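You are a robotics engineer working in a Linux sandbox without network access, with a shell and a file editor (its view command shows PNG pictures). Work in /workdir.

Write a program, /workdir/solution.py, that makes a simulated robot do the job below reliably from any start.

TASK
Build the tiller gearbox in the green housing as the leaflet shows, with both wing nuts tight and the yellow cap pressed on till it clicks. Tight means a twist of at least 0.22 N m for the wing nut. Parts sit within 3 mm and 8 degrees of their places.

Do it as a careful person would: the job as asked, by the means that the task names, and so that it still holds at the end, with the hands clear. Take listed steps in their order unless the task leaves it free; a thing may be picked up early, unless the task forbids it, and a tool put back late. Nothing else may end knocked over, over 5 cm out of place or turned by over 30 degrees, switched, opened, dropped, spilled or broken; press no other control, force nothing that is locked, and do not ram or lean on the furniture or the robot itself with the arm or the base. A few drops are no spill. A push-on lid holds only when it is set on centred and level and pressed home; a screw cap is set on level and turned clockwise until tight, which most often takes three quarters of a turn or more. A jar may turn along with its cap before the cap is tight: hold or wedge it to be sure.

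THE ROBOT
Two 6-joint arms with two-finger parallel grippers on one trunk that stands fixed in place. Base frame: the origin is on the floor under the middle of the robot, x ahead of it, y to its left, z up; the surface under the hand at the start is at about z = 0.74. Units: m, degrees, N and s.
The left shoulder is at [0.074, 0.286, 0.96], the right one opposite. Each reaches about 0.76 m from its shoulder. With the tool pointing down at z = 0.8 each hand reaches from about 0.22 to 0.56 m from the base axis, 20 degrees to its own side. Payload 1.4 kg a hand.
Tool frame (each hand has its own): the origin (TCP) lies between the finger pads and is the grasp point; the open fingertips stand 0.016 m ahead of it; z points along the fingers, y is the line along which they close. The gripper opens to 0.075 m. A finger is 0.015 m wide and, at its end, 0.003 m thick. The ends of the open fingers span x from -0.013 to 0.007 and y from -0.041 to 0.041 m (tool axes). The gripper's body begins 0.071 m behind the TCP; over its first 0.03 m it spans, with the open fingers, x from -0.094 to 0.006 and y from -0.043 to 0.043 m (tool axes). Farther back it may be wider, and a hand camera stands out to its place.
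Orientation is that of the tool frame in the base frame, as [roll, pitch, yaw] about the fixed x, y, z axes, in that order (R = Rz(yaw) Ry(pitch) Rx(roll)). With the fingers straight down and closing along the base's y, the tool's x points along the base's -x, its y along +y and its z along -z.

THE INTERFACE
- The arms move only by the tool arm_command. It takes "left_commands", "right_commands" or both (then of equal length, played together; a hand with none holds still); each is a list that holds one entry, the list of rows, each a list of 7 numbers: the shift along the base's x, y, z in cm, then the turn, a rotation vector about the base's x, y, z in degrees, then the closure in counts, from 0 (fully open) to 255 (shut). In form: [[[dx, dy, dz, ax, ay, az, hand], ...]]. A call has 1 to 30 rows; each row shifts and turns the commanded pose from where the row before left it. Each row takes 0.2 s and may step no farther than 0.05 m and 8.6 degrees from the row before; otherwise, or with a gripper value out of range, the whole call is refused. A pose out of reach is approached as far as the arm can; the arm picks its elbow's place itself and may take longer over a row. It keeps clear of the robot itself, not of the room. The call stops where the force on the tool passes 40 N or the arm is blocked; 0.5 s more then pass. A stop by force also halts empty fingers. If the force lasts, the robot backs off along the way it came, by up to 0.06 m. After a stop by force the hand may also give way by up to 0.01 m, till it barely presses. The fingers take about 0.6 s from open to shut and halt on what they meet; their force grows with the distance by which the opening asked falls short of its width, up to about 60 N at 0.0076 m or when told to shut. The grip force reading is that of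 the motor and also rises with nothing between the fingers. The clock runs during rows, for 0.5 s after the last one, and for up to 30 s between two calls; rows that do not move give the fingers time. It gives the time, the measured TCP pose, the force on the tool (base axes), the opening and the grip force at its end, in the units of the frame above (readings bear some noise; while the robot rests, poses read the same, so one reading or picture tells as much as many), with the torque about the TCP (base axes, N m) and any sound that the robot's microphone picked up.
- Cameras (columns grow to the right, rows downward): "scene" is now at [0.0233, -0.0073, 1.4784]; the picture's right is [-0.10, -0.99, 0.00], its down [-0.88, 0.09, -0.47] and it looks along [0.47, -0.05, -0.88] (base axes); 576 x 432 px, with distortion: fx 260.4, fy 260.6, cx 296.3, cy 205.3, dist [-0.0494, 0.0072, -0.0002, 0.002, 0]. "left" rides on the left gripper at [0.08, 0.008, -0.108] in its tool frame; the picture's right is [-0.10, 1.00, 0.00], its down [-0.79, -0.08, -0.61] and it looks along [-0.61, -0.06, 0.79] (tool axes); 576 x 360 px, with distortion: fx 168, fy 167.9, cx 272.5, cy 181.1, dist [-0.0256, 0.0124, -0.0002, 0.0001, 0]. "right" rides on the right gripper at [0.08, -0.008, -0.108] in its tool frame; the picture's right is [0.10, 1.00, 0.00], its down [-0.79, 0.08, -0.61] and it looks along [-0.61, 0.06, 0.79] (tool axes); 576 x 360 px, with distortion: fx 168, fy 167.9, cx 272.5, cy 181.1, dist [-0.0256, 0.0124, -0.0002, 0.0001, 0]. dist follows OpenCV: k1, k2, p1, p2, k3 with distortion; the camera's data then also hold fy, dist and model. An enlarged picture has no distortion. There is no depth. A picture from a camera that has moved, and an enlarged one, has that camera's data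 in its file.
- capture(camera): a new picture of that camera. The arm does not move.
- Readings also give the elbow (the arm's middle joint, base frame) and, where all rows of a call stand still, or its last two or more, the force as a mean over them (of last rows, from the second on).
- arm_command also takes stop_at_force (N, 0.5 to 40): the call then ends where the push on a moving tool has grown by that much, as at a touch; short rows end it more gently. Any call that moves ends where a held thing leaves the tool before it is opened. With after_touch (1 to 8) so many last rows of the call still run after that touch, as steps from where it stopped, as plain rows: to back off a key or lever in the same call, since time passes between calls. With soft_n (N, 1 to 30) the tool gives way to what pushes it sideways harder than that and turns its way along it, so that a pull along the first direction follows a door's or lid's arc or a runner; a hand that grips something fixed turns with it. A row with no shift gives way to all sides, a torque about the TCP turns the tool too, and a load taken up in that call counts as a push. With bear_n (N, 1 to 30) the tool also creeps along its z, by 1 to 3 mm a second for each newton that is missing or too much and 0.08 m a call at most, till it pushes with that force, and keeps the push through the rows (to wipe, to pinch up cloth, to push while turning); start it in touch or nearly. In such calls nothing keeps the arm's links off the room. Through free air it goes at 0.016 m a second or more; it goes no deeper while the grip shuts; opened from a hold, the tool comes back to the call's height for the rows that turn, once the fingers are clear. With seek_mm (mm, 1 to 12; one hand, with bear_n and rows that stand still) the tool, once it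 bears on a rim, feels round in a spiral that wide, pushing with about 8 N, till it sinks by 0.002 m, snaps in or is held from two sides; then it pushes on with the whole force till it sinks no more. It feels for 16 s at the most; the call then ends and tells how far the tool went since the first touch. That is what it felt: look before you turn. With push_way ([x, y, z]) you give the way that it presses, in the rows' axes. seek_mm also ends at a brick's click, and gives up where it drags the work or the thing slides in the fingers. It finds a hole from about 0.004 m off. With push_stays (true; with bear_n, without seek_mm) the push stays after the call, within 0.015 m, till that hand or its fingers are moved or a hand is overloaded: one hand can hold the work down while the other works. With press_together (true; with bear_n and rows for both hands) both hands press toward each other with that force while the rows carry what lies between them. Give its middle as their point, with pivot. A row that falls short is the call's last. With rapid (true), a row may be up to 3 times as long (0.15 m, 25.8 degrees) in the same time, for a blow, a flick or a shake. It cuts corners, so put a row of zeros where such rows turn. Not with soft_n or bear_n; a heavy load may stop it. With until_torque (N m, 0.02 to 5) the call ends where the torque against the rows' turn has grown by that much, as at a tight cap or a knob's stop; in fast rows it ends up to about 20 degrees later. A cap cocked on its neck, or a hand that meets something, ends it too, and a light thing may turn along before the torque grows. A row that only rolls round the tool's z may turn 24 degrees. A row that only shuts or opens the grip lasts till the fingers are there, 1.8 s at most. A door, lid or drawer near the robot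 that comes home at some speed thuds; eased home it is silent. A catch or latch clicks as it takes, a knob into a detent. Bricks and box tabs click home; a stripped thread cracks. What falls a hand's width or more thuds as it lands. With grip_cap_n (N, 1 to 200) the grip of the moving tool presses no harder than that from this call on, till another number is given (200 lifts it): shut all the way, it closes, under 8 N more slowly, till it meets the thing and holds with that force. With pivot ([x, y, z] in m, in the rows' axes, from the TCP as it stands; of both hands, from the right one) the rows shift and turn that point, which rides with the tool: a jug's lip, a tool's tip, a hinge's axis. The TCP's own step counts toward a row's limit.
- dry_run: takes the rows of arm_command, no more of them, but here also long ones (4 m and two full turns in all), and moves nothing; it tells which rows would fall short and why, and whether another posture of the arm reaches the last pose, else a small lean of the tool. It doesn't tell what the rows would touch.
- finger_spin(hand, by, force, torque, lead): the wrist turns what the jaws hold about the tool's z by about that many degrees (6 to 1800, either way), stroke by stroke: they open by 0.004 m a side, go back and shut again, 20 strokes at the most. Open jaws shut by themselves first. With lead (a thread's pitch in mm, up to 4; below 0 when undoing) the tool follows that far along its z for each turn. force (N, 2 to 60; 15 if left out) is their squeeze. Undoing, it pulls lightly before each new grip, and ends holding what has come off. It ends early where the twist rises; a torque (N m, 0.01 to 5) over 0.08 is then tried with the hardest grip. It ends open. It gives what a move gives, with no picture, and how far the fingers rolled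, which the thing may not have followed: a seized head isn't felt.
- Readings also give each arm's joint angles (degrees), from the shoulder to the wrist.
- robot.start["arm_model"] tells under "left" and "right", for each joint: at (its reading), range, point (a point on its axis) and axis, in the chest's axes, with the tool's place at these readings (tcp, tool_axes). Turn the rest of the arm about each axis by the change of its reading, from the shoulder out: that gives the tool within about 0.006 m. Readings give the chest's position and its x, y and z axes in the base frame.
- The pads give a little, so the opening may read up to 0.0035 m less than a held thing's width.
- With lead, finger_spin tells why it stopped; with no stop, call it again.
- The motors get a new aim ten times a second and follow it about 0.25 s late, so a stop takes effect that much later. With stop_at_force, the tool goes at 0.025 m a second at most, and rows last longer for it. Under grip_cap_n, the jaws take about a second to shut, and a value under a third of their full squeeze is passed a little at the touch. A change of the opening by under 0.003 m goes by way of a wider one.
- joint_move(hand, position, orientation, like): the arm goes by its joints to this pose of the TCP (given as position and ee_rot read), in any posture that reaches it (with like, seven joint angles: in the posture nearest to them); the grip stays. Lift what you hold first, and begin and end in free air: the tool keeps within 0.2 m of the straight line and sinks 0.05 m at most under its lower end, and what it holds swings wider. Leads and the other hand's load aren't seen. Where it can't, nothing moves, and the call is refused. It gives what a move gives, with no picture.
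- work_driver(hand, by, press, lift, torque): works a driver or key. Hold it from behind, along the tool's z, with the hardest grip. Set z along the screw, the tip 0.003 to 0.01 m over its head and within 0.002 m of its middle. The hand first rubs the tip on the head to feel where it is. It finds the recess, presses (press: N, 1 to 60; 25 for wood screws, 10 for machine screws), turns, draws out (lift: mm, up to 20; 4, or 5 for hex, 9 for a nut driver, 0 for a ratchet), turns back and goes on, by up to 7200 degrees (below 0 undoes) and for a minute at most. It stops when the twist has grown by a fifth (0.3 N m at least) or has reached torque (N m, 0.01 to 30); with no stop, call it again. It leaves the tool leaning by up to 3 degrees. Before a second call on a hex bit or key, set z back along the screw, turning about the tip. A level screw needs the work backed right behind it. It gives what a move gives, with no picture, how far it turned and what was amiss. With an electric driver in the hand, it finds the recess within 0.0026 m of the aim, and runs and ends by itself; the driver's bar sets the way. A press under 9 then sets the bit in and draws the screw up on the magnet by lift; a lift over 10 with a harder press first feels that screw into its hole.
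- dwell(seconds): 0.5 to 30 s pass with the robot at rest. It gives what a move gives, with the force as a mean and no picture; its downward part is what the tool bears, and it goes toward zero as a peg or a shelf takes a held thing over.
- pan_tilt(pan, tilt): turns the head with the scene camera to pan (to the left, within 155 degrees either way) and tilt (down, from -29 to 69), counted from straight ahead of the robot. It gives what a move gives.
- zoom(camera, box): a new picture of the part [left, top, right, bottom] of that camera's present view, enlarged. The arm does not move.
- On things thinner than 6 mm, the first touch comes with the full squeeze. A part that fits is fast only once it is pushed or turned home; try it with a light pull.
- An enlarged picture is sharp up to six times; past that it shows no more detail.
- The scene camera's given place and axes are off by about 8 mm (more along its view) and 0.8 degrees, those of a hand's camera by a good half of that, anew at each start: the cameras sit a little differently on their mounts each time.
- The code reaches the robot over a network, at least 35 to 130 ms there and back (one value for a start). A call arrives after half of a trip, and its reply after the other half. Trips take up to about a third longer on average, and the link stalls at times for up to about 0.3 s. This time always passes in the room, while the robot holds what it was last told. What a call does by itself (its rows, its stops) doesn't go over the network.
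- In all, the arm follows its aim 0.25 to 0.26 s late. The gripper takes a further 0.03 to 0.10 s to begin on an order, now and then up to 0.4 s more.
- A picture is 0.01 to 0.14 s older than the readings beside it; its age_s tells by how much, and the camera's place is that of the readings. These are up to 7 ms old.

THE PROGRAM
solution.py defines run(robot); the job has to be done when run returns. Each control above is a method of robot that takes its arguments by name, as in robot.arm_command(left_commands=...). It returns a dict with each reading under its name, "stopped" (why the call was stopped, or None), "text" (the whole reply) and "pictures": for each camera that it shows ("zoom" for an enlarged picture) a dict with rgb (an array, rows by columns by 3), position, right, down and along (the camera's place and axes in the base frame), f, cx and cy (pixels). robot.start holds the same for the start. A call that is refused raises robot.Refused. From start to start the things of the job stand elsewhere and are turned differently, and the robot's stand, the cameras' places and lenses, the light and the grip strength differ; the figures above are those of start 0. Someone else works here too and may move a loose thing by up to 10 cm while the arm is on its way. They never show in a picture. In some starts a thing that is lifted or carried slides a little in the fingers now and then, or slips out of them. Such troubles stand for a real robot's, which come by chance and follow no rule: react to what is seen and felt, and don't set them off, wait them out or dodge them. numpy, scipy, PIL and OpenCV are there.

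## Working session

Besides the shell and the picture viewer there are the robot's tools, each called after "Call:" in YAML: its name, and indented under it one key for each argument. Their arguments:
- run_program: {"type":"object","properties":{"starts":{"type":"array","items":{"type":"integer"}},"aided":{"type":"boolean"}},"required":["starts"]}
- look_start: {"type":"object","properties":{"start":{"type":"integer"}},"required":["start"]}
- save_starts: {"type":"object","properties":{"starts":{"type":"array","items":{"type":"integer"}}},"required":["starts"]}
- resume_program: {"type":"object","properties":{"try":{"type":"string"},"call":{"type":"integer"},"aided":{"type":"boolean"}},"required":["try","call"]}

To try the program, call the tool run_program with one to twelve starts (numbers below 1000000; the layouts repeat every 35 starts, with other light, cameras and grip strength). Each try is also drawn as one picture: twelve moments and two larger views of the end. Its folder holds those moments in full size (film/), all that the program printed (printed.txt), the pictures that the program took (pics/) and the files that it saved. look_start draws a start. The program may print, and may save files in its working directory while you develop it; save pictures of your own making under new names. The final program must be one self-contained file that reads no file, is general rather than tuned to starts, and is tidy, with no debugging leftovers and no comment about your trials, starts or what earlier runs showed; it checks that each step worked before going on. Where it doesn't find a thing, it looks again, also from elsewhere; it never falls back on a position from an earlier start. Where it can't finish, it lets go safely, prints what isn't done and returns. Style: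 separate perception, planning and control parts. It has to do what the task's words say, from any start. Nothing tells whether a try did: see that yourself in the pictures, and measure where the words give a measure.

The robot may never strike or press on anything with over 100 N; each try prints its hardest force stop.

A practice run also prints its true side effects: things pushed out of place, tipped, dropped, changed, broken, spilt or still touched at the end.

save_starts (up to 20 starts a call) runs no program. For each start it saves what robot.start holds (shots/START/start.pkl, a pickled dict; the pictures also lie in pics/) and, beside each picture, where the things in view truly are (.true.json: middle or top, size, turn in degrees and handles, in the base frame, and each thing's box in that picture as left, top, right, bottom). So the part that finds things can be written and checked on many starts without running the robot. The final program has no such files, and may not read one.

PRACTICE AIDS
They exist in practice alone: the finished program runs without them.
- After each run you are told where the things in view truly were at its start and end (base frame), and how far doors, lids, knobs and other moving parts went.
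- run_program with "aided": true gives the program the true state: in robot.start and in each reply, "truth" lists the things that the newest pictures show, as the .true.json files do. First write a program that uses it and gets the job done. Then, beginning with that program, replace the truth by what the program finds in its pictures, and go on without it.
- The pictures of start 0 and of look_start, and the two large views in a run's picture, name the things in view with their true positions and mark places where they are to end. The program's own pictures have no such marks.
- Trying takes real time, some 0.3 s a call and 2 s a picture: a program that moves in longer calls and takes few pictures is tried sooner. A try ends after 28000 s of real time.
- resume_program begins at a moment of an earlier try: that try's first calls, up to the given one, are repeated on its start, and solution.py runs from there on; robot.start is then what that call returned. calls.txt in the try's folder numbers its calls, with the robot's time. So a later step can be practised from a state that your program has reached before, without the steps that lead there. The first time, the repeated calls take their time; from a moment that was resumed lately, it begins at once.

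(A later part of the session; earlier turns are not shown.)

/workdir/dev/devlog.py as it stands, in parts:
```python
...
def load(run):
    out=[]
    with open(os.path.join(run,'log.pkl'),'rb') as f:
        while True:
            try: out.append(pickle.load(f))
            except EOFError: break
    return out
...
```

```bash
cd /workdir; cat src/d_vision.py src/e_scene.py
```

```text
# ======================================================================================
# Perception: fitting shapes to pictures
# ======================================================================================

class View:
    """An undistorted picture, the pose of its camera and its edges."""

    BINS = 8

    def __init__(self, picture, camera_pose=None):
        self.rgb = np.ascontiguousarray(picture["rgb"], np.uint8)
        self.f, self.centre = picture["f"], np.array([picture["cx"], picture["cy"]])
        self.size = np.array(self.rgb.shape[1::-1])
        self.pose = stated_pose(picture) if camera_pose is None else camera_pose
        self.smooth = cv2.GaussianBlur(self.rgb.astype(np.float32), (0, 0), 0.9)
        tone = np.sqrt(self.smooth * (110 / max(np.median(self.smooth), 50)) + 12) * 22
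        self.gx = cv2.Sobel(tone, cv2.CV_32F, 1, 0, scale=1 / 8)
        self.gy = cv2.Sobel(tone, cv2.CV_32F, 0, 1, scale=1 / 8)
        self.blockers = []
        self._maps = {}

    def reduced(self, factor):
        """The same view with fewer pixels."""
        if factor < 1.3:
            return self
        if ("reduced", factor) not in self._maps:
            rgb = cv2.resize(self.rgb, None, fx=1 / factor, fy=1 / factor, interpolation=cv2.INTER_AREA)
            cx, cy = (self.centre + 0.5) / factor - 0.5
            self._maps["reduced", factor] = View(dict(rgb=rgb, f=self.f / factor, cx=cx, cy=cy), self.pose)
        small = self._maps["reduced", factor]
        small.pose, small.blockers = self.pose, self.blockers
        return small

    @property
    def eye(self):
        return self.pose[:3, 3]

    def project(self, points):
        p = apply(inv(self.pose), points)
        return p[..., :2] / np.maximum(p[..., 2:], 1e-3) * self.f + self.centre

    def rays(self, pixels):
        d = (np.asarray(pixels, float) - self.centre) / self.f
        return np.concatenate([d, np.ones(d.shape[:-1] + (1,))], -1) @ self.pose[:3, :3].T

    def on_level(self, pixels, z):
        rays = self.rays(pixels)
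        return self.eye + rays * ((z - self.eye[2]) / rays[..., 2:])

    def inside(self, pixels, margin=3):
        return np.all((pixels > margin) & (pixels < self.size - 1 - margin), axis=-1)

    def scale_at(self, point):
        """Pixels per metre."""
        return self.f / max(apply(inv(self.pose), point)[2], 0.02)

    def sees(self, points, but=None):
        """Which points lie in the picture and behind none of the known things."""
        seen = self.inside(self.project(points)) & (apply(inv(self.pose), points)[:, 2] > 0.02)
        if not seen.any():
            return seen
        middle = points.mean(0)
        spread, sight = np.linalg.norm(points - middle, axis=1).max(), self.eye - middle
        for shape, T in self.blockers:
            offset = apply(T, shape.middle) - middle
            aside = np.linalg.norm(offset - sight * np.clip(offset @ sight / (sight @ sight), 0, 1))
            if T is not but and aside < spread + shape.reach and seen.any():
                back = inv(T)
                seen[seen] = ~shape.hides(apply(back, points[seen]), apply(back, self.eye))
        return seen

    def edges_of(self, shape, T, but=None, hidden=True):
        """Edge points of a posed shape, their pixels and normals; with hidden, less those behind other things."""
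        points, tangents = shape.edges(apply(inv(T), self.eye))
        points, tangents = apply(T, points), tangents @ T[:3, :3].T
        seen = self.sees(points, but) if hidden else np.ones(len(points), bool)
        points, tangents = points[seen], tangents[seen]
        pixels = self.project(points)
        along = self.project(points + tangents * 0.1 * MM) - pixels
        along /= np.maximum(np.linalg.norm(along, axis=1, keepdims=True), 1e-9)
        return points, pixels, np.c_[-along[:, 1], along[:, 0]]

    def colours(self, pixels):
        p = np.asarray(pixels, np.float32).reshape(-1, 1, 2)
        return cv2.remap(self.smooth, p, None, cv2.INTER_LINEAR, borderMode=cv2.BORDER_REPLICATE)[:, 0]

    def edge_candidates(self, pixels, normals, span, keep=4):
        """Offsets along each normal at which an edge runs the right way, and how clear each one is."""
        offsets = np.arange(-span - 1, span + 2)
        tangents = np.c_[normals[:, 1], -normals[:, 0]]
        line = pixels[:, None] + offsets[None, :, None] * normals[:, None]
        gx = gy = 0
        for side in (-1.5, 0, 1.5):
            where = (line + side * tangents[:, None]).astype(np.float32)
            gx = gx + cv2.remap(self.gx, where, None, cv2.INTER_LINEAR) / 3
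            gy = gy + cv2.remap(self.gy, where, None, cv2.INTER_LINEAR) / 3
        nx, ny = normals[:, 0, None, None], normals[:, 1, None, None]
        across = np.linalg.norm(gx * nx + gy * ny, axis=2)
        along = np.linalg.norm(gx * ny - gy * nx, axis=2)
        before, here, after = across[:, :-2], across[:, 1:-1], across[:, 2:]
        peak = (here >= before) & (here > after)
        strength = np.where(peak, np.maximum(here - 1.5 * along[:, 1:-1], 0), 0)
        place = offsets[1:-1] + np.clip(0.5 * (after - before) / np.maximum(2 * here - before - after, 1e-6), -1, 1)
        best = np.argsort(-strength, axis=1)[:, :keep]
        return np.take_along_axis(place, best, 1), clearness(np.take_along_axis(strength, best, 1))

    def edge_map(self):
        """How clear an edge is at each pixel, and the direction across it."""
        if "edges" not in self._maps:
            xx, xy, yy = (self.gx ** 2).sum(2), (self.gx * self.gy).sum(2), (self.gy ** 2).sum(2)
            strength = np.sqrt(np.hypot(xx - yy, 2 * xy))
            ridge = np.maximum(strength - 0.75 * cv2.GaussianBlur(strength, (0, 0), 2.5), 0)
            self._maps["edges"] = clearness(2.5 * ridge), 0.5 * np.arctan2(2 * xy, xx - yy)
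        return self._maps["edges"]

    def direction_maps(self, shrink):
        """For each edge direction, how clearly such an edge passes near each pixel of the shrunk picture."""
        if shrink not in self._maps:
            clear, direction = self.edge_map()
            maps = []
            for k in range(self.BINS):
                agree = np.clip(2 * np.cos(2 * (direction - k * np.pi / self.BINS)) - 0.85, 0, 1)
                spread = cv2.dilate((clear * agree).astype(np.float32), np.ones((2 * (shrink // 2) + 1,) * 2))
                maps.append(cv2.GaussianBlur(spread, (0, 0), 0.55 * shrink)[::shrink, ::shrink])
            maps = np.array(maps)
            self._maps[shrink] = maps - np.array([cv2.blur(m, (11, 11)) for m in maps]) * 0.7
        return self._maps[shrink]

    def shift_scores(self, pixels, normals, span, shrink):
        """How well edge points match at each shift of up to span pixels, in steps of shrink."""
        maps, n = self.direction_maps(shrink), int(np.ceil(span / shrink))
        bins = np.round(np.arctan2(normals[:, 1], normals[:, 0]) / np.pi * self.BINS).astype(int) % self.BINS
        height, width = maps.shape[1:]
        scores = np.zeros((2 * n + 1, 2 * n + 1), np.float32)
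        for (u, v), k in zip(np.round(pixels / shrink).astype(int).tolist(), bins.tolist()):
            u0, u1, v0, v1 = max(u - n, 0), min(u + n + 1, width), max(v - n, 0), min(v + n + 1, height)
            if u0 < u1 and v0 < v1:
                scores[v0 - v + n:v1 - v + n, u0 - u + n:u1 - u + n] += maps[k, v0:v1, u0:u1]
        return scores / max(len(pixels), 12)


def stated_pose(picture):
    u, _, vt = np.linalg.svd(np.c_[picture["right"], picture["down"], picture["along"]])
    return pose(picture["position"], u @ vt)


def clearness(strength):
    """Edge strength squashed to 0..1, with grain and wood pattern near 0."""
    excess = np.maximum(strength - 1.2, 0)
    return excess / (excess + 2.5)


class Fit:
    """A pose found in pictures, the share of the expected edges that were there, and its uncertainty."""

    def __init__(self, T, score=0.0, count=0, spread=np.full(6, np.inf)):
        self.T, self.score, self.count, self.spread = T, score, count, spread


def freedom(shift_mm, turn_degrees):
    """Expected error of a guessed pose: three shifts and three turns about the frame's axes."""
    return np.r_[np.broadcast_to(shift_mm, 3) * MM, np.radians(np.broadcast_to(turn_degrees, 3))]


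def refine(views, shape, T, sigma, spans=(6, 3, 2), guess=None, but=None):
    """Move a posed shape until its edges lie on edges of the pictures; sigma ties it to the guess."""
    guess = T if guess is None else guess
    tie = np.diag(1 / sigma ** 2)
    score, count, information = 0.0, 0, tie
    for span in spans:
        middle = apply(T, shape.middle)
        rows, places, clears = [], [], []
        for view in views:
            points, pixels, normals = view.edges_of(shape, T, but)
            if len(points):
                place, clear = view.edge_candidates(pixels, normals, span)
                p = apply(inv(view.pose), points)
                slope = np.c_[normals, -(normals * p[:, :2]).sum(1) / p[:, 2]] * view.f / p[:, 2:]
                slope = slope @ view.pose[:3, :3].T
                rows.append(np.c_[slope, np.cross(points - middle, slope)])
                places.append(place)
                clears.append(clear)
        if sum(map(len, rows)) < 10:
            return Fit(T)
        J, place, clear = np.vstack(rows), np.vstack(places), np.vstack(clears)
        off = np.r_[middle - apply(guess, shape.middle), rotvec(T[:3, :3] @ guess[:3, :3].T)]
        step, index = np.zeros(6), np.arange(len(J))
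        for width in np.geomspace(span * 0.7, max(span * 0.3, 0.8), 6):
            miss = place - (J @ step)[:, None]
            weights = clear / (1 + (miss / width) ** 2) ** 2
            best = weights.argmax(1)
            weight = weights[index, best] * 0.5 / width ** 2
            information = J.T @ (J * weight[:, None]) + tie
            step = np.linalg.solve(information, J.T @ (weight * place[index, best]) - tie @ off)
        miss = place - (J @ step)[:, None]
        score, count = float(np.mean(np.max(clear * np.exp(-(miss / 1.3) ** 2), axis=1))), len(J)
        T = shifted(turned_about(T, middle, rot(step[3:])), step[:3])
    return Fit(T, score, count, np.sqrt(np.diag(np.linalg.inv(information))))


def shift_guesses(view, shape, T, within, keep=3, normal=None, most=250):
    """The best placements of a shape shifted by up to `within` in a plane, square to the view if none is given."""
    points, pixels, normals = view.edges_of(shape, T, hidden=False)
    if len(points) < 10:
        return []
    middle = points.mean(0)
    scale = view.scale_at(middle)
    shrink = int(np.clip(round(scale * 0.7 * MM), 1, 4))
    thin = max(1, len(points) // most)
    scores = view.shift_scores(pixels[::thin], normals[::thin], within * scale, shrink)
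    peaks = np.argwhere(scores == ndimage.maximum_filter(scores, 5))
    peaks = peaks[np.argsort(-scores[tuple(peaks.T)])[:keep]]
    normal = unit(middle - view.eye) if normal is None else normal
    guesses = []
    for v, u in peaks:
        ray = view.rays(view.project(middle) + (np.array([u, v]) - len(scores) // 2) * shrink)
        target = view.eye + ray * ((middle - view.eye) @ normal) / (ray @ normal)
        guesses.append((float(scores[v, u]), shifted(T, target - middle)))
    return guesses


def locate(view, shape, guesses, within, sigma, keep=3, normal=None, but=None):
    """Search a picture for a shape round some guessed poses and return the best fit."""
    found = [g for T in guesses for g in shift_guesses(view, shape, T, within, keep, normal)]
    fits = [refine([view], shape, T, sigma, but=but) for _, T in sorted(found, key=lambda g: -g[0])[:keep]]
    return max(fits, key=lambda fit: fit.score * min(fit.count, 40), default=Fit(guesses[0]))


# ======================================================================================
# Perception: what lies where
# ======================================================================================

class Thing:
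    """Something on the bench. Parts have a kind; `seat` is set once a part is built in."""

    def __init__(self, shape, T, kind=None, score=1.0):
        self.shape, self.T, self.kind, self.score = shape, T, kind, score
        self.seat = None

    @property
    def middle(self):
        return apply(self.T, self.shape.middle)

    @property
    def tilt(self):
        return angle_between(self.T[:3, 2], UP)


def clearance(points, things, room=0.0, enough=0.03):
    """How far points stay from the table and from things, less the room each needs; at most `enough`."""
    room = np.broadcast_to(room, len(points))
    least = min(enough, (points[:, 2] - room).min() - TABLE_Z)
    for thing in things:
        shape, local = thing.shape, apply(inv(thing.T), points)
        near = np.maximum(local[:, 2] - shape.top, np.hypot(local[:, 0], local[:, 1]) - shape.radius) - room < least
        if near.any():
            least = min(least, (shape.distance(local[near]) - room[near]).min())
    return least


def colour_shares(view, outline):
    """The share of each of the parts' colours among the pixels inside an outline."""
    mask = np.zeros(view.rgb.shape[:2], np.uint8)
    cv2.fillConvexPoly(mask, cv2.convexHull(np.round(outline).astype(np.int32)), 1)
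    r, g, b = np.log(np.vstack([view.smooth[mask > 0], [1, 1, 1]]) + 2).T
    warm, deep = r - g, g - b
    yellow, green = deep > 0.55 + 3 * np.maximum(warm, 0.05), warm < -0.15
    brass, red = (deep > 0.56) & ~yellow & ~green, (warm > 0.5) & (deep < 0.4)
    return dict(yellow=yellow.mean(), green=green.mean(), brass=brass.mean(), red=red.mean(),
                steel=1 - (yellow | brass | red).mean())


def seeds(view, things):
    """Pixels at which something shows that is none of the known things, each with its strength."""
    scale = view.scale_at(view.on_level(view.size / 2, TABLE_Z)) * MM
    small = view.reduced(round(scale / 1.6, 1))
    scale *= small.f / view.f
    free = np.ones(small.rgb.shape[:2], np.uint8)
    for thing in things:
        for u, v in small.edges_of(thing.shape, thing.T, thing.T)[1]:
            cv2.circle(free, (round(u), round(v)), round(2.5 * scale), 0, -1)
        for s in thing.shape.solids:
            if not s.half.any() or thing.shape in (COVER.shape, LEAFLET):
                rims = np.vstack([s.rim(s.r + 2 * MM, z, 5 * MM)[0] for z in (s.z0, s.z1)])
                cv2.fillConvexPoly(free, cv2.convexHull(small.project(apply(thing.T, rims)).astype(np.int32)), 0)
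    for shape, T in view.blockers:
        if isinstance(shape, Gripper):
            for points in shape.corners:
                cv2.fillConvexPoly(free, cv2.convexHull(small.project(apply(T, points)).astype(np.int32)), 0)
    free = cv2.erode(free, np.ones((3, 3)))
    xx, xy, yy = (cv2.GaussianBlur((a * b).sum(2) * free, (0, 0), 4 * scale)
                  for a, b in ((small.gx, small.gx), (small.gx, small.gy), (small.gy, small.gy)))
    corner = np.sqrt(np.maximum(xx + yy - np.hypot(xx - yy, 2 * xy), 0) / 2)
    peaks = np.argwhere((corner == ndimage.maximum_filter(corner, round(22 * scale))) & (corner > 3.3))
    return [(corner[v, u], (np.array([u, v]) + 0.5) * view.f / small.f - 0.5) for v, u in peaks]


def attitudes(kind, tilt):
    """The orientations to try for a part whose axis leans by tilt."""
    level = tilt in (0, 180)
    step = np.degrees((4.5 if kind.plain is kind.shape else 8) * MM / kind.shape.reach)
    headings = [0] if level else np.arange(0, 180 if kind is DOWEL and tilt == 90 else 360, step)
    spins = [0] if kind.period < 90 else np.arange(0, kind.period, step) if level else (0, 90)
    return [turn(UP, a) @ turn([0, 1, 0], tilt) @ turn(UP, spin) for a in headings for spin in spins]


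def fit_part(views, kind, T, sigma, but=None, spans=(4, 3, 2)):
    """Refine a part's pose; a gear is tried at several turns of its teeth."""
    spins = np.arange(3) * kind.period / 3 if kind.plain is not kind.shape else [0]
    return max((refine(views, kind.shape, T @ pose(rotation=turn(UP, spin)), sigma, spans, but=but) for spin in spins),
               key=lambda fit: fit.score)


def find_part(view, kind, guesses, within, sigma, but=None, keep=3):
    """Search a picture for a part round guessed poses: first in a coarse copy, then in full detail."""
    scale = view.scale_at(guesses[0][:3, 3]) * MM
    small = view.reduced(round(scale / (1.9 if kind.plain is kind.shape else 0.75), 1))
    fit = locate(small, kind.plain, guesses, within, sigma, keep, UP, but)
    if small is view or fit.score < 0.25:
        return fit
    return fit_part([view], kind, fit.T, sigma, but, (int(np.clip(1.5 * view.f / small.f, 4, 8)), 3, 2))


class Bench:
    """All that is known to be on the bench."""

    FLAT = freedom((10, 10, 0.2), (0.1, 0.1, 3))

    def __init__(self, housing):
        self.housing = Thing(HOUSING, housing)
        self.fixed, self.parts = [self.housing], []

    @property
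    def things(self):
        return self.fixed + self.parts

    def missing(self, kind):
        return kind.count - sum(part.kind is kind for part in self.parts)

    def furnish(self, view, but=()):
        """Tell a view what may hide things in it."""
        view.blockers = [b for b in view.blockers if isinstance(b[0], Gripper)]
        view.blockers += [(thing.shape, thing.T) for thing in self.things if thing not in but]
        return view

    def on_bench(self, point):
        x, y = apply(inv(self.housing.T), point)[:2]
        return -0.56 < x < 0.62 and -0.3 < y < 0.28 and point[0] > 0.13

    def rested(self, kind, T, eye):
        """The pose slid along the line of sight until the part rests on something; None if it cannot be there."""
        points = apply(T, kind.skin)
        sight = eye - points.mean(0)
        for height in np.arange(0, 20, 1.5) * MM:
            shift = sight / sight[2] * (TABLE_Z + height - points[:, 2].min())
            if clearance(points + shift, self.things) > -1.2 * MM:
                return shifted(T, shift)
        return None

    def try_seed(self, view, kind, pixel, tilt):
        """The part of one kind that best explains a spot in a picture, or None."""
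        ring_of_pixels = pixel + np.array([(1, 0), (0, 1), (-1, 0), (0, -1)]) * 0.014 * view.scale_at(view.on_level(pixel, TABLE_Z))
        if colour_shares(view, ring_of_pixels)[kind.colour] < 0.06:
            return None
        guesses = []
        for R in attitudes(kind, tilt):
            height = -((kind.skin - kind.shape.middle) @ R[2]).min()
            guesses.append(pose(view.on_level(pixel, TABLE_Z + 4 * MM + height) - R @ kind.shape.middle, R))
        lean = 1.5 if tilt in (0, 180) else 10
        fit = find_part(view, kind, guesses, kind.shape.reach + 3 * MM, freedom((8, 8, 3), (lean, lean, 10)))
        if fit.score < 0.3:
            return None
        T = self.rested(kind, fit.T, view.eye)
        pixels = view.edges_of(kind.shape, fit.T)[1]
        if T is None or len(pixels) < 10 or colour_shares(view, pixels)[kind.colour] < (0.7 if kind.colour == "steel" else 0.3):
            return None
        shown = len(pixels) / len(kind.shape.edges(apply(inv(fit.T), view.eye))[0])
        return Thing(kind.shape, T, kind, fit.score * min(1.0, 0.45 + 0.8 * shown))

    def open_seeds(self, views):
        """The unexplained spots on the bench, strongest first, each in the picture that shows it best."""
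        found = []
        for view in views:
            for strength, pixel in seeds(self.furnish(view), self.things):
                point = view.on_level(pixel, TABLE_Z + 0.02)
                offsets = [np.abs(v.project(point) / v.size - 0.5).max() for v in views]
                if self.on_bench(point) and np.abs(pixel / view.size - 0.5).max() < max(min(offsets) + 0.01, 0.3):
                    found.append((strength, view, pixel))
        return sorted(found, key=lambda seed: -seed[0])

    def detect(self, views):
        """Add the small parts that the pictures show and that are not known yet."""
        spots = self.open_seeds(views)
        for kind in SMALL_KINDS + (BUSH, CAP):
            doubtful = []
            for tilt in (0, *kind.tilts):
                for _, view, pixel in spots:
                    if self.missing(kind) > 0 and self.furnish(view).sees(view.on_level(pixel, TABLE_Z + 0.03)[None])[0]:
                        doubtful += filter(None, [self.try_seed(view, kind, pixel, tilt)])
                        if doubtful and doubtful[-1].score > kind.sure:
                            self.parts.append(doubtful.pop())
            for part in sorted(doubtful, key=lambda part: -part.score):
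                apart = clearance(apply(part.T, kind.skin), self.parts) > -1.5 * MM
                if self.missing(kind) > 0 and part.score > 0.75 * kind.sure and apart:
                    self.parts.append(part)
            if doubtful or not self.missing(kind):
                spots = self.open_seeds(views)
```

```bash
cd /workdir; cat src/f_kinematics.py src/h_arm.py; for f in dev/devlog.py dev/vis.py dev/survey_data.py dev/t1.py dev/t2.py solution.py; do echo "#### $f"; cat $f; done
```

```text
# ======================================================================================
# Planning: the arm's joints
# ======================================================================================

def turns(axis, radians):
    """Rotation matrices about one axis for an array of angles."""
    K = np.cross(np.eye(3), axis)
    a = np.asarray(radians)[..., None, None]
    return np.eye(3) + np.sin(a) * K + (1 - np.cos(a)) * K @ K


def signed_angle(axis, a, b):
    """The angle in radians about an axis that brings a nearest to b."""
    return np.arctan2(np.cross(a, b) @ axis, (a * b).sum(-1) - (a @ axis) * (b @ axis))


def undone(R, v):
    return np.einsum("...ji,...j->...i", R, v)


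class Kinematics:
    """One arm: a turning base, three parallel hinges, and two wrist joints whose axes cross."""

    JOINTS = [0, 1, 3, 4, 5, 6]

    def __init__(self, model, chest):
        self.at = np.radians(model["at"])[self.JOINTS]
        self.range = np.radians(model["range"])[self.JOINTS]
        self.points = np.array(model["point"])[self.JOINTS] + chest
        self.axes = np.array([unit(model["axis"][k]) for k in self.JOINTS])
        u, _, vt = np.linalg.svd(np.array(model["tool_axes"]).T)
        self.tool = pose(np.array(model["tcp"]) + chest, u @ vt)
        self.base = self.points[0]
        self.wrist = self.points[5] + self.axes[5] * ((self.points[4] - self.points[5]) @ self.axes[5])

    def forward(self, q):
        """The tool's pose for each set of joint angles."""
        q = np.asarray(q)
        T = self.tool
        for k in range(5, -1, -1):
            step = np.zeros(q.shape[:-1] + (4, 4))
            step[..., :3, :3] = turns(self.axes[k], q[..., k] - self.at[k])
            step[..., :3, 3], step[..., 3, 3] = self.points[k] - step[..., :3, :3] @ self.points[k], 1
            T = step @ T
        return T

    def jacobian(self, q, point):
        """How a point that rides with the tool shifts and turns with each joint."""
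        T = self.forward(q)
        return np.array([difference(moved @ inv(T) @ pose(point), pose(point))
                         for moved in self.forward(q + 1e-4 * np.eye(6))]).T / 1e-4

    def inverse(self, T):
        """Joint angles for each pose, with the elbow up; NaN where the arm is too short."""
        T, hinge = np.asarray(T), self.axes[1]
        R = T[..., :3, :3] @ self.tool[:3, :3].T
        wrist = T[..., :3, 3] + R @ (self.wrist - self.tool[:3, 3]) - self.base
        first = signed_angle(self.axes[0], self.wrist - self.base, wrist)
        base_turn = turns(self.axes[0], first)
        wrist, R = undone(base_turn, wrist) + self.base, np.swapaxes(base_turn, -1, -2) @ R
        forward = np.sign(self.axes[5] @ self.tool[:3, 2]) * self.axes[5]
        pitch = signed_angle(hinge, forward, R @ forward)
        pitch_turn = turns(hinge, pitch)
        R = np.swapaxes(pitch_turn, -1, -2) @ R
        fifth = signed_angle(self.axes[4], forward, R @ forward)
        sixth = signed_angle(self.axes[5], self.axes[4], undone(turns(self.axes[4], fifth), R @ self.axes[4]))
        span = wrist - pitch_turn @ (self.wrist - self.points[3]) - self.points[1]
        upper, fore = self.points[2] - self.points[1], self.points[3] - self.points[2]
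        bent = signed_angle(hinge, upper, fore)
        cosine = ((span ** 2).sum(-1) - upper @ upper - fore @ fore) / (2 * np.linalg.norm(upper) * np.linalg.norm(fore))
        elbow = np.sign(bent) * np.arccos(np.where(np.abs(cosine) <= 1, cosine, np.nan)) - bent
        shoulder = signed_angle(hinge, upper + turns(hinge, elbow) @ fore, span)
        q = np.stack([first, shoulder, elbow, pitch - shoulder - elbow, fifth, sixth], -1) + self.at
        middle = self.range.mean(1)
        return middle + wrap(q - middle, 2 * np.pi)

    def slack(self, q):
        """How many degrees the tightest joint is from its end; the elbow counts as ending before it is straight."""
        low = self.range[:, 0] + np.radians([0, 0, 8, 0, 0, 0])
        return np.nan_to_num(np.degrees(np.minimum(q - low, self.range[:, 1] - q).min(-1)), nan=-90)


# ======================================================================================
# Control: cameras and arms
# ======================================================================================

class Trouble(Exception):
    """A step did not go as planned; the message says how."""


class Camera:
    """Takes enlarged pictures of places in the room."""

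    def __init__(self, robot, name, picture):
        self.robot, self.name = robot, name
        self.f, self.centre = picture["f"], np.array([picture["cx"], picture["cy"]])
        self.size = np.array(picture["rgb"].shape[1::-1], float)

    def zoom(self, camera_pose, point, half_width):
        """A picture round a point, at least half_width wide to each side of it."""
        p = apply(inv(camera_pose), point)
        half = np.clip(self.f * half_width / max(p[2], 0.03), self.size[0] / 13, self.size[0] / 3) * self.size / self.size[0]
        slope = p[:2] / max(p[2], 0.03)
        middle = np.clip(slope * (1 - 0.03 * min(slope @ slope, 2)) * self.f + self.centre, half, self.size - half)
        box = np.r_[middle - half, middle + half].tolist()
        return self.robot.zoom(camera=self.name, box=box)["pictures"]["zoom"]


class Head:
    """The scene camera, held in one direction."""

    def __init__(self, robot):
        robot.pan_tilt(pan=0, tilt=62)
        picture = robot.capture(camera="scene")["pictures"]["scene"]
        self.camera, self.pose = Camera(robot, "scene", picture), stated_pose(picture)

    def look(self, point, half_width):
        return View(self.camera.zoom(self.pose, point, half_width), self.pose)

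    def level(self, T):
        """Correct the camera's pose so that a thing seen at T stands level on the table; returns its pose then."""
        seen = inv(self.pose) @ T
        self.pose = turned_about(self.pose, self.pose[:3, 3], swing(T[:3, 2], UP))
        along = self.pose[:3, 2]
        self.pose = shifted(self.pose, along * (TABLE_Z - (self.pose @ seen)[2, 3]) / along[2])
        return self.pose @ seen


class Arm:
    """One arm. Poses given to it are true ones: it learns from pictures how far its joints are from their readings."""

    ROW_SHIFT, ROW_TURN, ROW_JOINT = 0.035, 7.5, 6.0
    JOINT_DOUBT, JOINT_DRIFT = np.radians([1, 1, 1.5, 2, 2, 2]), np.radians([0.15, 0.15, 0.2, 0.25, 0.25, 0.4])

    def __init__(self, robot, side):
        start = robot.start
        self.robot, self.side = robot, side
        self.kinematics = Kinematics(start["arm_model"][side], start["chest position"])
        self.camera = Camera(robot, side, start["pictures"][side])
        self.offsets, self.doubt = np.zeros(6), np.diag(self.JOINT_DOUBT ** 2)
        self.closure, self.bias = 0, np.zeros(6)
        self.note(start)
        self.aim = self.read
        self.stated_mount = inv(self.read) @ stated_pose(start["pictures"][side])
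        self.mount = self.stated_mount

    def note(self, reply):
        rotation = Rotation.from_euler("xyz", reply[self.side + "_ee_rot"], degrees=True).as_matrix()
        self.read = pose(reply[self.side + "_position"], rotation)
        self.joints = np.radians(reply[self.side + "_joint angles"])[Kinematics.JOINTS]
        self.opening = reply[self.side + "_gripper_width"]
        self.force = np.array(reply[self.side + "_ft_force"])
        self.torque = np.array(reply[self.side + "_ft_torque"])

    @property
    def T(self):
        """Where the tool truly is."""
        forward = self.kinematics.forward
        return forward(self.joints + self.offsets) @ inv(forward(self.joints)) @ self.read

    def solve(self, T):
        """The joint readings at which the tool truly has each pose."""
        return self.kinematics.inverse(T) - self.offsets

    def reading_for(self, T):
        q = self.solve(T)
        if np.isnan(q).any():
            raise Trouble("a pose is out of reach")
        return self.kinematics.forward(q)

    # ---------------------------------------------------------------- pictures

    def look(self, point, half_width):
        picture = self.camera.zoom(self.T @ self.mount, point, half_width)
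        self.read = stated_pose(picture) @ inv(self.stated_mount)
        view = View(picture, self.T @ self.mount)
        view.blockers = [(Gripper(self.opening), self.T)]
        return view

    def calibrate(self):
        """Find how the camera sits on the hand, from the open fingers."""
        view = self.look(apply(self.T, [0, 0, 0]), 0.07)
        fingers = view.blockers.pop()[0]
        view.pose = self.stated_mount
        fit = locate(view, fingers, [shifted(np.eye(4), self.mount[:3, 2] * d * MM) for d in (-6, 0, 6)], 0.012,
                     freedom(5, 0.4), keep=4)
        if fit.score > 0.45:
            self.mount = inv(fit.T) @ self.stated_mount
        return fit.score > 0.45

    def reconcile(self, expected, seen, doubt):
        """Share the gap between a thing's expected and seen pose out between the joints' offsets and the thing.

        `doubt` is how unsure the expected pose was. Returns the rigid motion that corrects all that was just seen.
        """
        before = self.T
        self.doubt = self.doubt + np.diag(self.JOINT_DRIFT ** 2)
        J = self.kinematics.jacobian(self.joints + self.offsets, seen[:3, 3])
        gain = self.doubt @ J.T @ np.linalg.inv(J @ self.doubt @ J.T + np.diag(doubt ** 2))
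        self.offsets = self.offsets + gain @ difference(expected, seen)
        self.doubt = (np.eye(6) - gain @ J) @ self.doubt
        return self.T @ inv(before)

    # ---------------------------------------------------------------- motion

    def send(self, aims, closure=None, **options):
        """Play rows that lead through the given commanded poses; returns the reply of the last call."""
        self.closure = self.closure if closure is None else closure
        for first in range(0, len(aims), 30):
            rows = []
            for aim in aims[first:first + 30]:
                step = difference(aim, self.aim)
                rows.append([*(step[:3] * 100).tolist(), *np.degrees(step[3:]).tolist(), self.closure])
                self.aim = aim
            reply = self.robot.arm_command(**{self.side + "_commands": [rows]}, **options)
            self.note(reply)
            short = "out of reach" in reply["text"]
            if reply["stopped"] or short or "bear_n" in options or "soft_n" in options:
                self.aim = stepped(self.read, self.bias)
            if short:
                raise Trouble("the arm fell short of a pose")
            if reply["stopped"]:
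                break
        return reply

    def rows_through(self, readings, pace=1.0):
        """Commanded poses, a row apart, on straight lines through poses given as readings."""
        aims, last = [], self.aim
        for target in (stepped(T, self.bias) for T in readings):
            shift, angle = gap(target, last)
            n = max(1, int(np.ceil(max(shift / self.ROW_SHIFT, angle / self.ROW_TURN) / pace)))
            aims += [blend(last, target, (k + 1) / n) for k in range(n)]
            last = target
        return aims

    def move(self, path, pace=1.0, rest=0, closure=None):
        """Go through true poses in free air and then rest for some rows."""
        aims = self.rows_through([self.reading_for(T) for T in path], pace)
        reply = self.send(aims + aims[-1:] * rest, closure)
        if reply["stopped"]:
            raise Trouble("the arm was stopped: " + str(reply["stopped"]))

    def settle(self, T, within=1.0 * MM, degrees=0.7, point=(0, 0, 0), tries=5):
        """Work against the joints' friction until a point of the tool is where the pose T puts it."""
        for attempt in range(tries):
            miss = np.linalg.norm(apply(T, point) - apply(self.T, point))
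            if miss < within and gap(T, self.T)[1] < degrees:
                return True
            step = difference(self.reading_for(T), self.read) * (0.9 if attempt == 0 else 0.7)
            self.bias = difference(stepped(self.aim, step), self.reading_for(T))
            self.move([T], pace=0.3)
        return np.linalg.norm(apply(T, point) - apply(self.T, point)) < 2 * within

    def set_opening(self, opening, **options):
        """Open the fingers to a width, or shut them on what lies between them if it is zero."""
        self.send([self.aim], closure_for(opening), **options)


def closure_for(opening):
    return int(np.clip(round(255 * (1 - opening / (FULL_OPENING * MM))), 0, 255))
#### dev/devlog.py
"""Logging proxy for development runs."""
import pickle, os, time, cv2, numpy as np
class Logged:
    def __init__(s, robot):
        s._r=robot; s.Refused=robot.Refused; s.start=robot.start; s.n=0
        os.makedirs('my',exist_ok=True); s.f=open('log.pkl','wb'); s._save('start',{},robot.start)
    def _save(s,name,kw,r,dt=0):
        q=dict(r); q['pictures']={}
        for c,p in r.get('pictures',{}).items():
            fn=f'my/{s.n:04d}_{kw.get("camera",c)}.png'
            cv2.imwrite(fn,np.ascontiguousarray(p['rgb'][:,:,::-1]),[cv2.IMWRITE_PNG_COMPRESSION,1])
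            q['pictures'][c]={**{k:v for k,v in p.items() if k!='rgb'},'file':fn}
        pickle.dump((s.n,name,kw,q,dt),s.f); s.f.flush()
    def __getattr__(s,name):
        fn=getattr(s._r,name)
        def call(**kw):
            t=time.time(); r=fn(**kw); s.n+=1; s._save(name,kw,r,time.time()-t); return r
        return call
def load(run):
    out=[]
    with open(os.path.join(run,'log.pkl'),'rb') as f:
        while True:
            try: out.append(pickle.load(f))
            except EOFError: break
    return out
def pic(run,entry):
    p=dict(next(iter(entry[3]['pictures'].values())))
    p['rgb']=cv2.imread(os.path.join(run,p['file']))[:,:,::-1].copy(); return p
#### dev/vis.py
import sys,glob,numpy as np,cv2,json
sys.path.insert(0,'/workdir/dev'); sys.path.insert(0,'/workdir/tools')
from devlog import load,pic
np.set_printoptions(precision=3,suppress=True,linewidth=200)
def source(pattern='/workdir/src/*.py'):
    return ''.join(open(f).read() for f in sorted(glob.glob(pattern)))
def use(g,pattern='/workdir/src/*.py'):
    for f in sorted(glob.glob(pattern)): exec(compile(open(f).read(),f,'exec'),g)
def rectify(p,z,x0,x1,y0,y1,res):
    """top view: rows = -x, cols = -y"""
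    X,Y=np.meshgrid(np.arange(x1,x0,-res),np.arange(y1,y0,-res),indexing='ij')
    d=np.dstack([X,Y,np.full_like(X,z)])-p['position']
    w=d@p['along']; u=d@p['right']/w*p['f']+p['cx']; v=d@p['down']/w*p['f']+p['cy']
    return cv2.remap(p['rgb'],u.astype('f'),v.astype('f'),cv2.INTER_CUBIC)
def save(fn,rgb): cv2.imwrite(fn,np.ascontiguousarray(rgb[:,:,::-1]))
def grid(ims,cols,fn=None,labels=None):
    h=max(i.shape[0] for i in ims); w=max(i.shape[1] for i in ims); rows=-(-len(ims)//cols)
    M=np.zeros((rows*h,cols*w,3),np.uint8)
    for k,i in enumerate(ims):
        y,x=(k//cols)*h,(k%cols)*w; M[y:y+i.shape[0],x:x+i.shape[1]]=i
        if labels: cv2.putText(M,str(labels[k]),(x+3,y+13),0,0.45,(255,255,0),1,cv2.LINE_AA)
    if fn: save(fn,M)
    return M
def overlay(view,items,scale=1,crop=None):
    im=cv2.resize(view.rgb,None,fx=scale,fy=scale,interpolation=cv2.INTER_CUBIC) if scale!=1 else view.rgb.copy()
    cols=[(255,0,255),(0,255,255),(255,0,0),(0,255,0),(0,0,255),(255,255,0)]
    allp=[]
    for k,(shape,T) in enumerate(items):
        _,px,_=view.edges_of(shape,T,T); allp.append(px)
        for u,v in px: cv2.circle(im,(int(((u+.5)*scale-.5)*16),int(((v+.5)*scale-.5)*16)),10,cols[k%6],-1,cv2.LINE_AA,4)
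    if crop is not None and len(allp[0]):
        c=((allp[0].min(0)+allp[0].max(0))/2*scale).astype(int); w,h=crop
        x=int(np.clip(c[0]-w//2,0,max(im.shape[1]-w,0))); y=int(np.clip(c[1]-h//2,0,max(im.shape[0]-h,0))); im=im[y:y+h,x:x+w]
    return im
#### dev/survey_data.py
from vis import *
use(globals())
def survey_views(s):
    run=f'/workdir/runs/007_start{s}' if s<12 else f'/workdir/runs/008_start{s}'
    L=load(run); Z=[e for e in L if e[1]=='zoom'][-16:]
    V=[View(pic(run,e)) for e in Z]
    H=locate(V[0],HOUSING,[pose((0.43,-0.03,0.74),turn(UP,-90))],0.15,freedom(10,2),normal=UP); H=refine([V[1]],HOUSING,H.T,freedom(10,2)).T
    class h: pose=V[0].pose
    H=Head.level(h,H)
    for v in V: v.pose=h.pose
    truth={}
    for e in L:
        for t in e[3].get('truth',[]): truth[t['name'],tuple(np.round(t['centre'],2))]=t
    return V,H,list(truth.values())
NAMES={'flanged bush':'bush','dowel pin':'dowel','red housing gasket':'gasket','gear cover':'cover','yellow blanking cap':'cap'}
def make_bench(V,H):
    b=Bench(H); FLAT=b.FLAT
    B=locate(V[3],BOARD,[H@pose((0.286,-0.015,0))],0.1,FLAT,normal=UP); B=refine(V[4:],BOARD,B.T,FLAT)
    R=locate(V[2],RACK,[H@pose((-0.3,-0.12,0))],0.1,FLAT,normal=UP)
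    b.fixed+=[Thing(BOARD,B.T),Thing(RACK,R.T)]
    fits=[locate(v,LEAFLET,[H@pose((0,0.24,0),turn(UP,a))@pose(rotation=turn([1,0,0],62))@pose((0,0.148,0)) for a in range(-12,13,2)],0.25,freedom((10,10,1),(1,1,3)),normal=UP) for v in V[2:3]]
    L=max(fits,key=lambda f:f.score); L=refine(V[2:4],LEAFLET,L.T,freedom((10,10,1),(2,2,3)))
    b.fixed.append(Thing(LEAFLET,L.T,score=L.score))
    for kind,z,c in ((GASKET,0.757,(-0.3,-0.12)),(COVER,0.74,(-0.3,0.12))):
        f=locate(V[2],kind.shape,[pose(apply(H,(*c,z-0.74)),R) for R in attitudes(kind,0)],0.15,freedom((10,10,1),(1,1,5)),normal=UP)
        b.parts.append(Thing(kind.shape,f.T,kind,f.score))
    return b
def report(b,truth):
    out=[]; left=list(b.parts)
    for t in truth:
        n=NAMES.get(t['name'],t['name'])
        if 'leaf' in n or 'tin' in n or 'carton' in n: continue
        c=[p for p in left if p.kind.name==n and np.linalg.norm(p.middle-t['centre'])<0.02]
        if not c: out.append(f'MISSED {n} {t["centre"]} {t.get("tilt")}'); continue
        p=c[0]; left.remove(p); d=np.linalg.norm(p.middle-t['centre']-OFFSET[0])
        out.append(f'{n[:3]}{p.score*100:.0f}'+(f'(tilt {p.tilt:.0f}/{t.get("tilt")})' if abs(p.tilt-(t.get("tilt") or 0))>5 else '')+(f'(yaw)' if n=='cover' and abs(wrap(heading(p.T[:3,0])-t['yaw']))>5 else ''))
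    return ' '.join(out+[f'FALSE {p.kind.name} {p.middle.round(3)} {p.score:.2f} tilt {p.tilt:.0f}' for p in left])
OFFSET=[0]
#### dev/t1.py
from survey_data import *
import time
for s in map(int,sys.argv[1:]):
    V,H,truth=survey_views(s); t0=time.time(); b=make_bench(V,H); t1=time.time()
    b.detect(V[4:])
    print(s,f'{t1-t0:.0f}s {time.time()-t1:.0f}s leaf {b.fixed[-1].score:.2f}',report(b,truth),flush=True)
#### dev/t2.py
from vis import *
use(globals())
run='runs/005_start0'; L=load(run); S=L[0][3]
T=pose((0.4235,-0.064,0.74),turn(UP,-90)); ims=[]
for n in (101,103,105,107,111,113):
    v=View(pic(run,L[n]))
    f=locate(v,HOUSING,[shifted(turned_about(T,apply(T,HOUSING.middle),turn(UP,a)),[0,0,z]) for a in (-2.5,0,2.5) for z in (-.02,0,.02)],0.06,freedom(20,8),keep=5)
    f=refine([v],HOUSING,f.T,freedom(20,8),spans=(10,6,4,3,2))
    r=L[n-1][3]
    print(n,round(f.score,2),np.round((f.T[:3,3]-T[:3,3])*1000,1),np.round(np.degrees(rotvec(f.T[:3,:3]@T[:3,:3].T)),2),r['left_joint angles'],r['left_ft_force'],r['t'],L[n][3]['pictures']['zoom']['age_s'])
    ims.append(overlay(v,[(HOUSING,f.T)]))
grid(ims,3,'view/a.png')
#### solution.py
import sys,json
sys.path.insert(0,'/workdir/dev')
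from devlog import Logged
import vis
vis.use(globals())
def run(robot):
    robot=Logged(robot); out=open('out.txt','w')
    arms=[Arm(robot,s) for s in ('left','right')]
    for a in arms:
        s=1 if a.side=='left' else -1
        goal=pose((0.1,s*0.5,1.0),tool_rotation(s*70))
        q0,q1=a.joints,a.solve(goal); n=int(np.abs(np.degrees(q1-q0)).max()/6)+1
        a.move(list(a.kinematics.forward(np.linspace(q0,q1,n+1)[1:])),rest=1)
        print(a.side,np.degrees(a.joints).round(),(a.T[:3,3]-goal[:3,3])/MM,a.calibrate(),(a.mount-a.stated_mount)[:3,3]/MM,file=out)
    head=Head(robot)
    v=head.look([0.43,-0.03,0.77],0.25)
    f=locate(v,HOUSING,[pose((0.43,-0.03,0.74),turn(UP,-90))],0.15,freedom(10,2),normal=UP)
    head.look(f.T[:3,3]+[0,0,0.02],0.15)
    head.look([0.45,0.28,0.75],0.36); head.look([0.45,-0.3,0.75],0.36)
    for x in (0.25,0.44,0.65):
        for y in (0.21,-0.02,-0.25,-0.48): head.look([x,y,0.76],0.16)
    print(f.score,f.T[:3,3],heading(f.T[:3,0]),file=out); out.close()
```

View /workdir/start0/pics/000_scene.png

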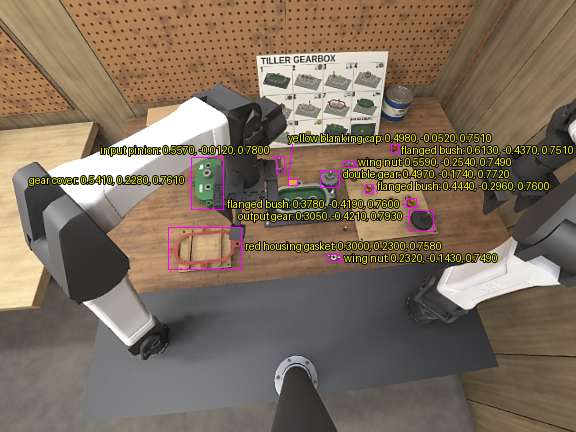

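```bash
cd /workdir; ls runs/007_start0 runs/007_start0/my | head -50; python3 - <<'E'
import sys; sys.path.insert(0,'dev')
from devlog import load
L=load('runs/007_start0')
for e in L[:8]:
    print(e[0],e[1],{k:(v if k not in('left_commands','right_commands') else len(v[0])) for k,v in e[2].items()},round(e[4],2),e[3].get('t'),e[3].get('text','')[:300].replace('\n',' | '))
print(L[0][3]['truth'][:3])
print(list(L[1][3].keys()))
E
cat /tmp/a.txt /tmp/b.txt
```

```text
runs/007_start0:
calls.txt
film
film.png
log.pkl
my
out.txt
pics
printed.txt
solution.py

runs/007_start0/my:
0000_left.png
0000_right.png
0000_scene.png
0002_left.png
0004_right.png
0006_scene.png
0007_scene.png
0008_scene.png
0009_scene.png
0010_scene.png
0011_scene.png
0012_scene.png
0013_scene.png
0014_scene.png
0015_scene.png
0016_scene.png
0017_scene.png
0018_scene.png
0019_scene.png
0020_scene.png
0021_scene.png
0022_scene.png
0 start {} 0 0.0 t: 0.0 | left_position: [0.2681, 0.0576, 0.9891] | left_ee_rot: [-179.9, 0.5, 179.9] | left_ft_force: [-0.3, -0.1, -0.2] | left_ft_torque: [0.02, 0.0, -0.03] | left_gripper_width: 0.0754 | left_grip_force: 0.1 | left_joint angles: [44.0, 16.8, 0.0, 83.0, 79.7, 90.3, 43.9] | left_elbow: [0.1301, 0.2339, 1.2125] | righ
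1 arm_command {'left_commands': 22} 2.91 5.2 t: 5.2 | left_position: [0.1011, 0.5009, 0.9994] | left_ee_rot: [179.9, 0.2, -110.0] | left_ft_force: [0.0, 0.7, 0.6] | left_ft_torque: [0.02, -0.01, 0.0] | left_gripper_width: 0.0754 | left_grip_force: 0.0 | left_joint angles: [-76.9, -5.2, 0.0, 105.1, 79.9, 90.0, -7.0] | left_elbow: [0.0589, 0.2938, 1.2254] | right
2 zoom {'camera': 'left', 'box': [182.47364117899863, 122.65881175189287, 358.06894227734904, 232.40587493836188]} 1.25 None 3.24 times; it has an f, cx and cy of its own
3 arm_command {'right_commands': 13} 1.99 8.7 t: 8.7 | left_position: [0.101, 0.5007, 0.9994] | left_ee_rot: [179.9, 0.2, -110.0] | left_ft_force: [0.0, 0.4, 0.5] | left_ft_torque: [0.01, -0.01, 0.0] | left_gripper_width: 0.0754 | left_grip_force: 0.0 | left_joint angles: [-76.9, -5.2, 0.0, 105.1, 79.9, 90.0, -6.9] | left_elbow: [0.0589, 0.2938, 1.2254] | right_
4 zoom {'camera': 'right', 'box': [185.80916345843107, 122.29393547491915, 360.4633521745569, 231.4528034224978]} 0.96 None 3.25 times; it has an f, cx and cy of its own
5 pan_tilt {'pan': 0, 'tilt': 62} 0.88 10.1 t: 10.1 | left_position: [0.101, 0.5006, 0.9994] | left_ee_rot: [179.9, 0.2, -110.0] | left_ft_force: [0.7, 0.0, 0.8] | left_ft_torque: [0.0, 0.01, 0.03] | left_gripper_width: 0.0754 | left_grip_force: 0.0 | left_joint angles: [-76.9, -5.2, 0.0, 105.1, 79.9, 90.0, -6.9] | left_elbow: [0.0589, 0.2938, 1.2254] | right_
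6 capture {'camera': 'scene'} 1.56 None taken
7 zoom {'camera': 'scene', 'box': [225.8448671870537, 136.51268719952697, 385.39326468162136, 256.17398532045274]} 1.13 None 3.58 times; it has an f, cx and cy of its own
[{'name': 'flanged bush', 'centre': [0.613, -0.437, 0.751], 'size': [0.026, 0.025, 0.022], 'yaw': -56.0, 'tilt': 0, 'foot_top_z': [0.74, 0.761]}, {'name': 'flanged bush', 'centre': [0.378, -0.419, 0.76], 'size': [0.026, 0.025, 0.022], 'yaw': -111.0, 'tilt': 0, 'foot_top_z': [0.749, 0.77]}, {'name': 'flanged bush', 'centre': [0.444, -0.296, 0.76], 'size': [0.026, 0.025, 0.022], 'yaw': -59.0, 'tilt': 0, 'foot_top_z': [0.749, 0.77]}]
['stopped', 'text', 't', 'left_position', 'left_ee_rot', 'left_ft_force', 'left_ft_torque', 'left_gripper_width', 'left_grip_force', 'left_joint angles', 'left_elbow', 'right_position', 'right_ee_rot', 'right_ft_force', 'right_ft_torque', 'right_gripper_width', 'right_grip_force', 'right_joint angles', 'right_elbow', "left joints allow a turn about the tool's z of", 'chest position', 'chest axes', 'head pan, tilt', 'truth', 'pictures']
0 8s 147s leaf 0.28 bus67 bus60 bus66 inp60 dou64 out64 dow65 dow70 gas76 cov73 win55 MISSED wing nut [0.559, -0.254, 0.749] 0 cap71 FALSE wing nut [ 0.232 -0.153  0.75 ] 0.55 tilt 1
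1 8s 167s leaf 0.93 bus66 bus65 bus65 inp67 dou65 out57 dow69 dow66 gas72 cov72 win53 win51 cap72
2 8s 221s leaf 0.93 bus73 MISSED bush [0.521, -0.263, 0.76] 0 bus66 inp55 dou66 out50 MISSED dowel [0.376, -0.103, 0.76] 0 gas76 cov71 win51(tilt 21/0) win59 cap69 dow72 FALSE bush [ 0.302 -0.138  0.763] 0.62 tilt 21 FALSE dowel [0.251 0.339 0.745] 0.63 tilt 93
3 8s 77s leaf 0.86 bus64 bus68 bus71 inp68 dou65 out61 dow79 dow73 gas78 cov76 win59 win54 cap69
6 9s 85s leaf 0.93 bus67 bus69 bus63 inp61 dou62 out60 MISSED dowel [0.538, -0.451, 0.761] 0 dow72 gas75 cov74 win60 win54 cap69 FALSE dowel [ 0.55  -0.465  0.752] 0.73 tilt 1
7 8s 192s leaf 0.92 bus66 bus70 bus69 inp60 dou65 out53 dow71 dow67 gas70 cov70 MISSED wing nut [0.515, 0.059, 0.749] 0 win47 cap70 FALSE wing nut [ 0.133 -0.495  0.749] 0.48 tilt 179
8 7s 160s leaf 0.83 bus67 bus61 bus62 inp66 dou64 out59 dow65 gas74 cov69 win62 win57 cap66 MISSED dowel [0.604, -0.089, 0.752] 0 FALSE dowel [ 0.646 -0.196  0.75 ] 0.58 tilt 51
9 9s 66s leaf 0.93 bus71 bus67 bus65 inp65 dou64 out60 dow69 dow75 gas78 cov73 win57 win57 cap83
```

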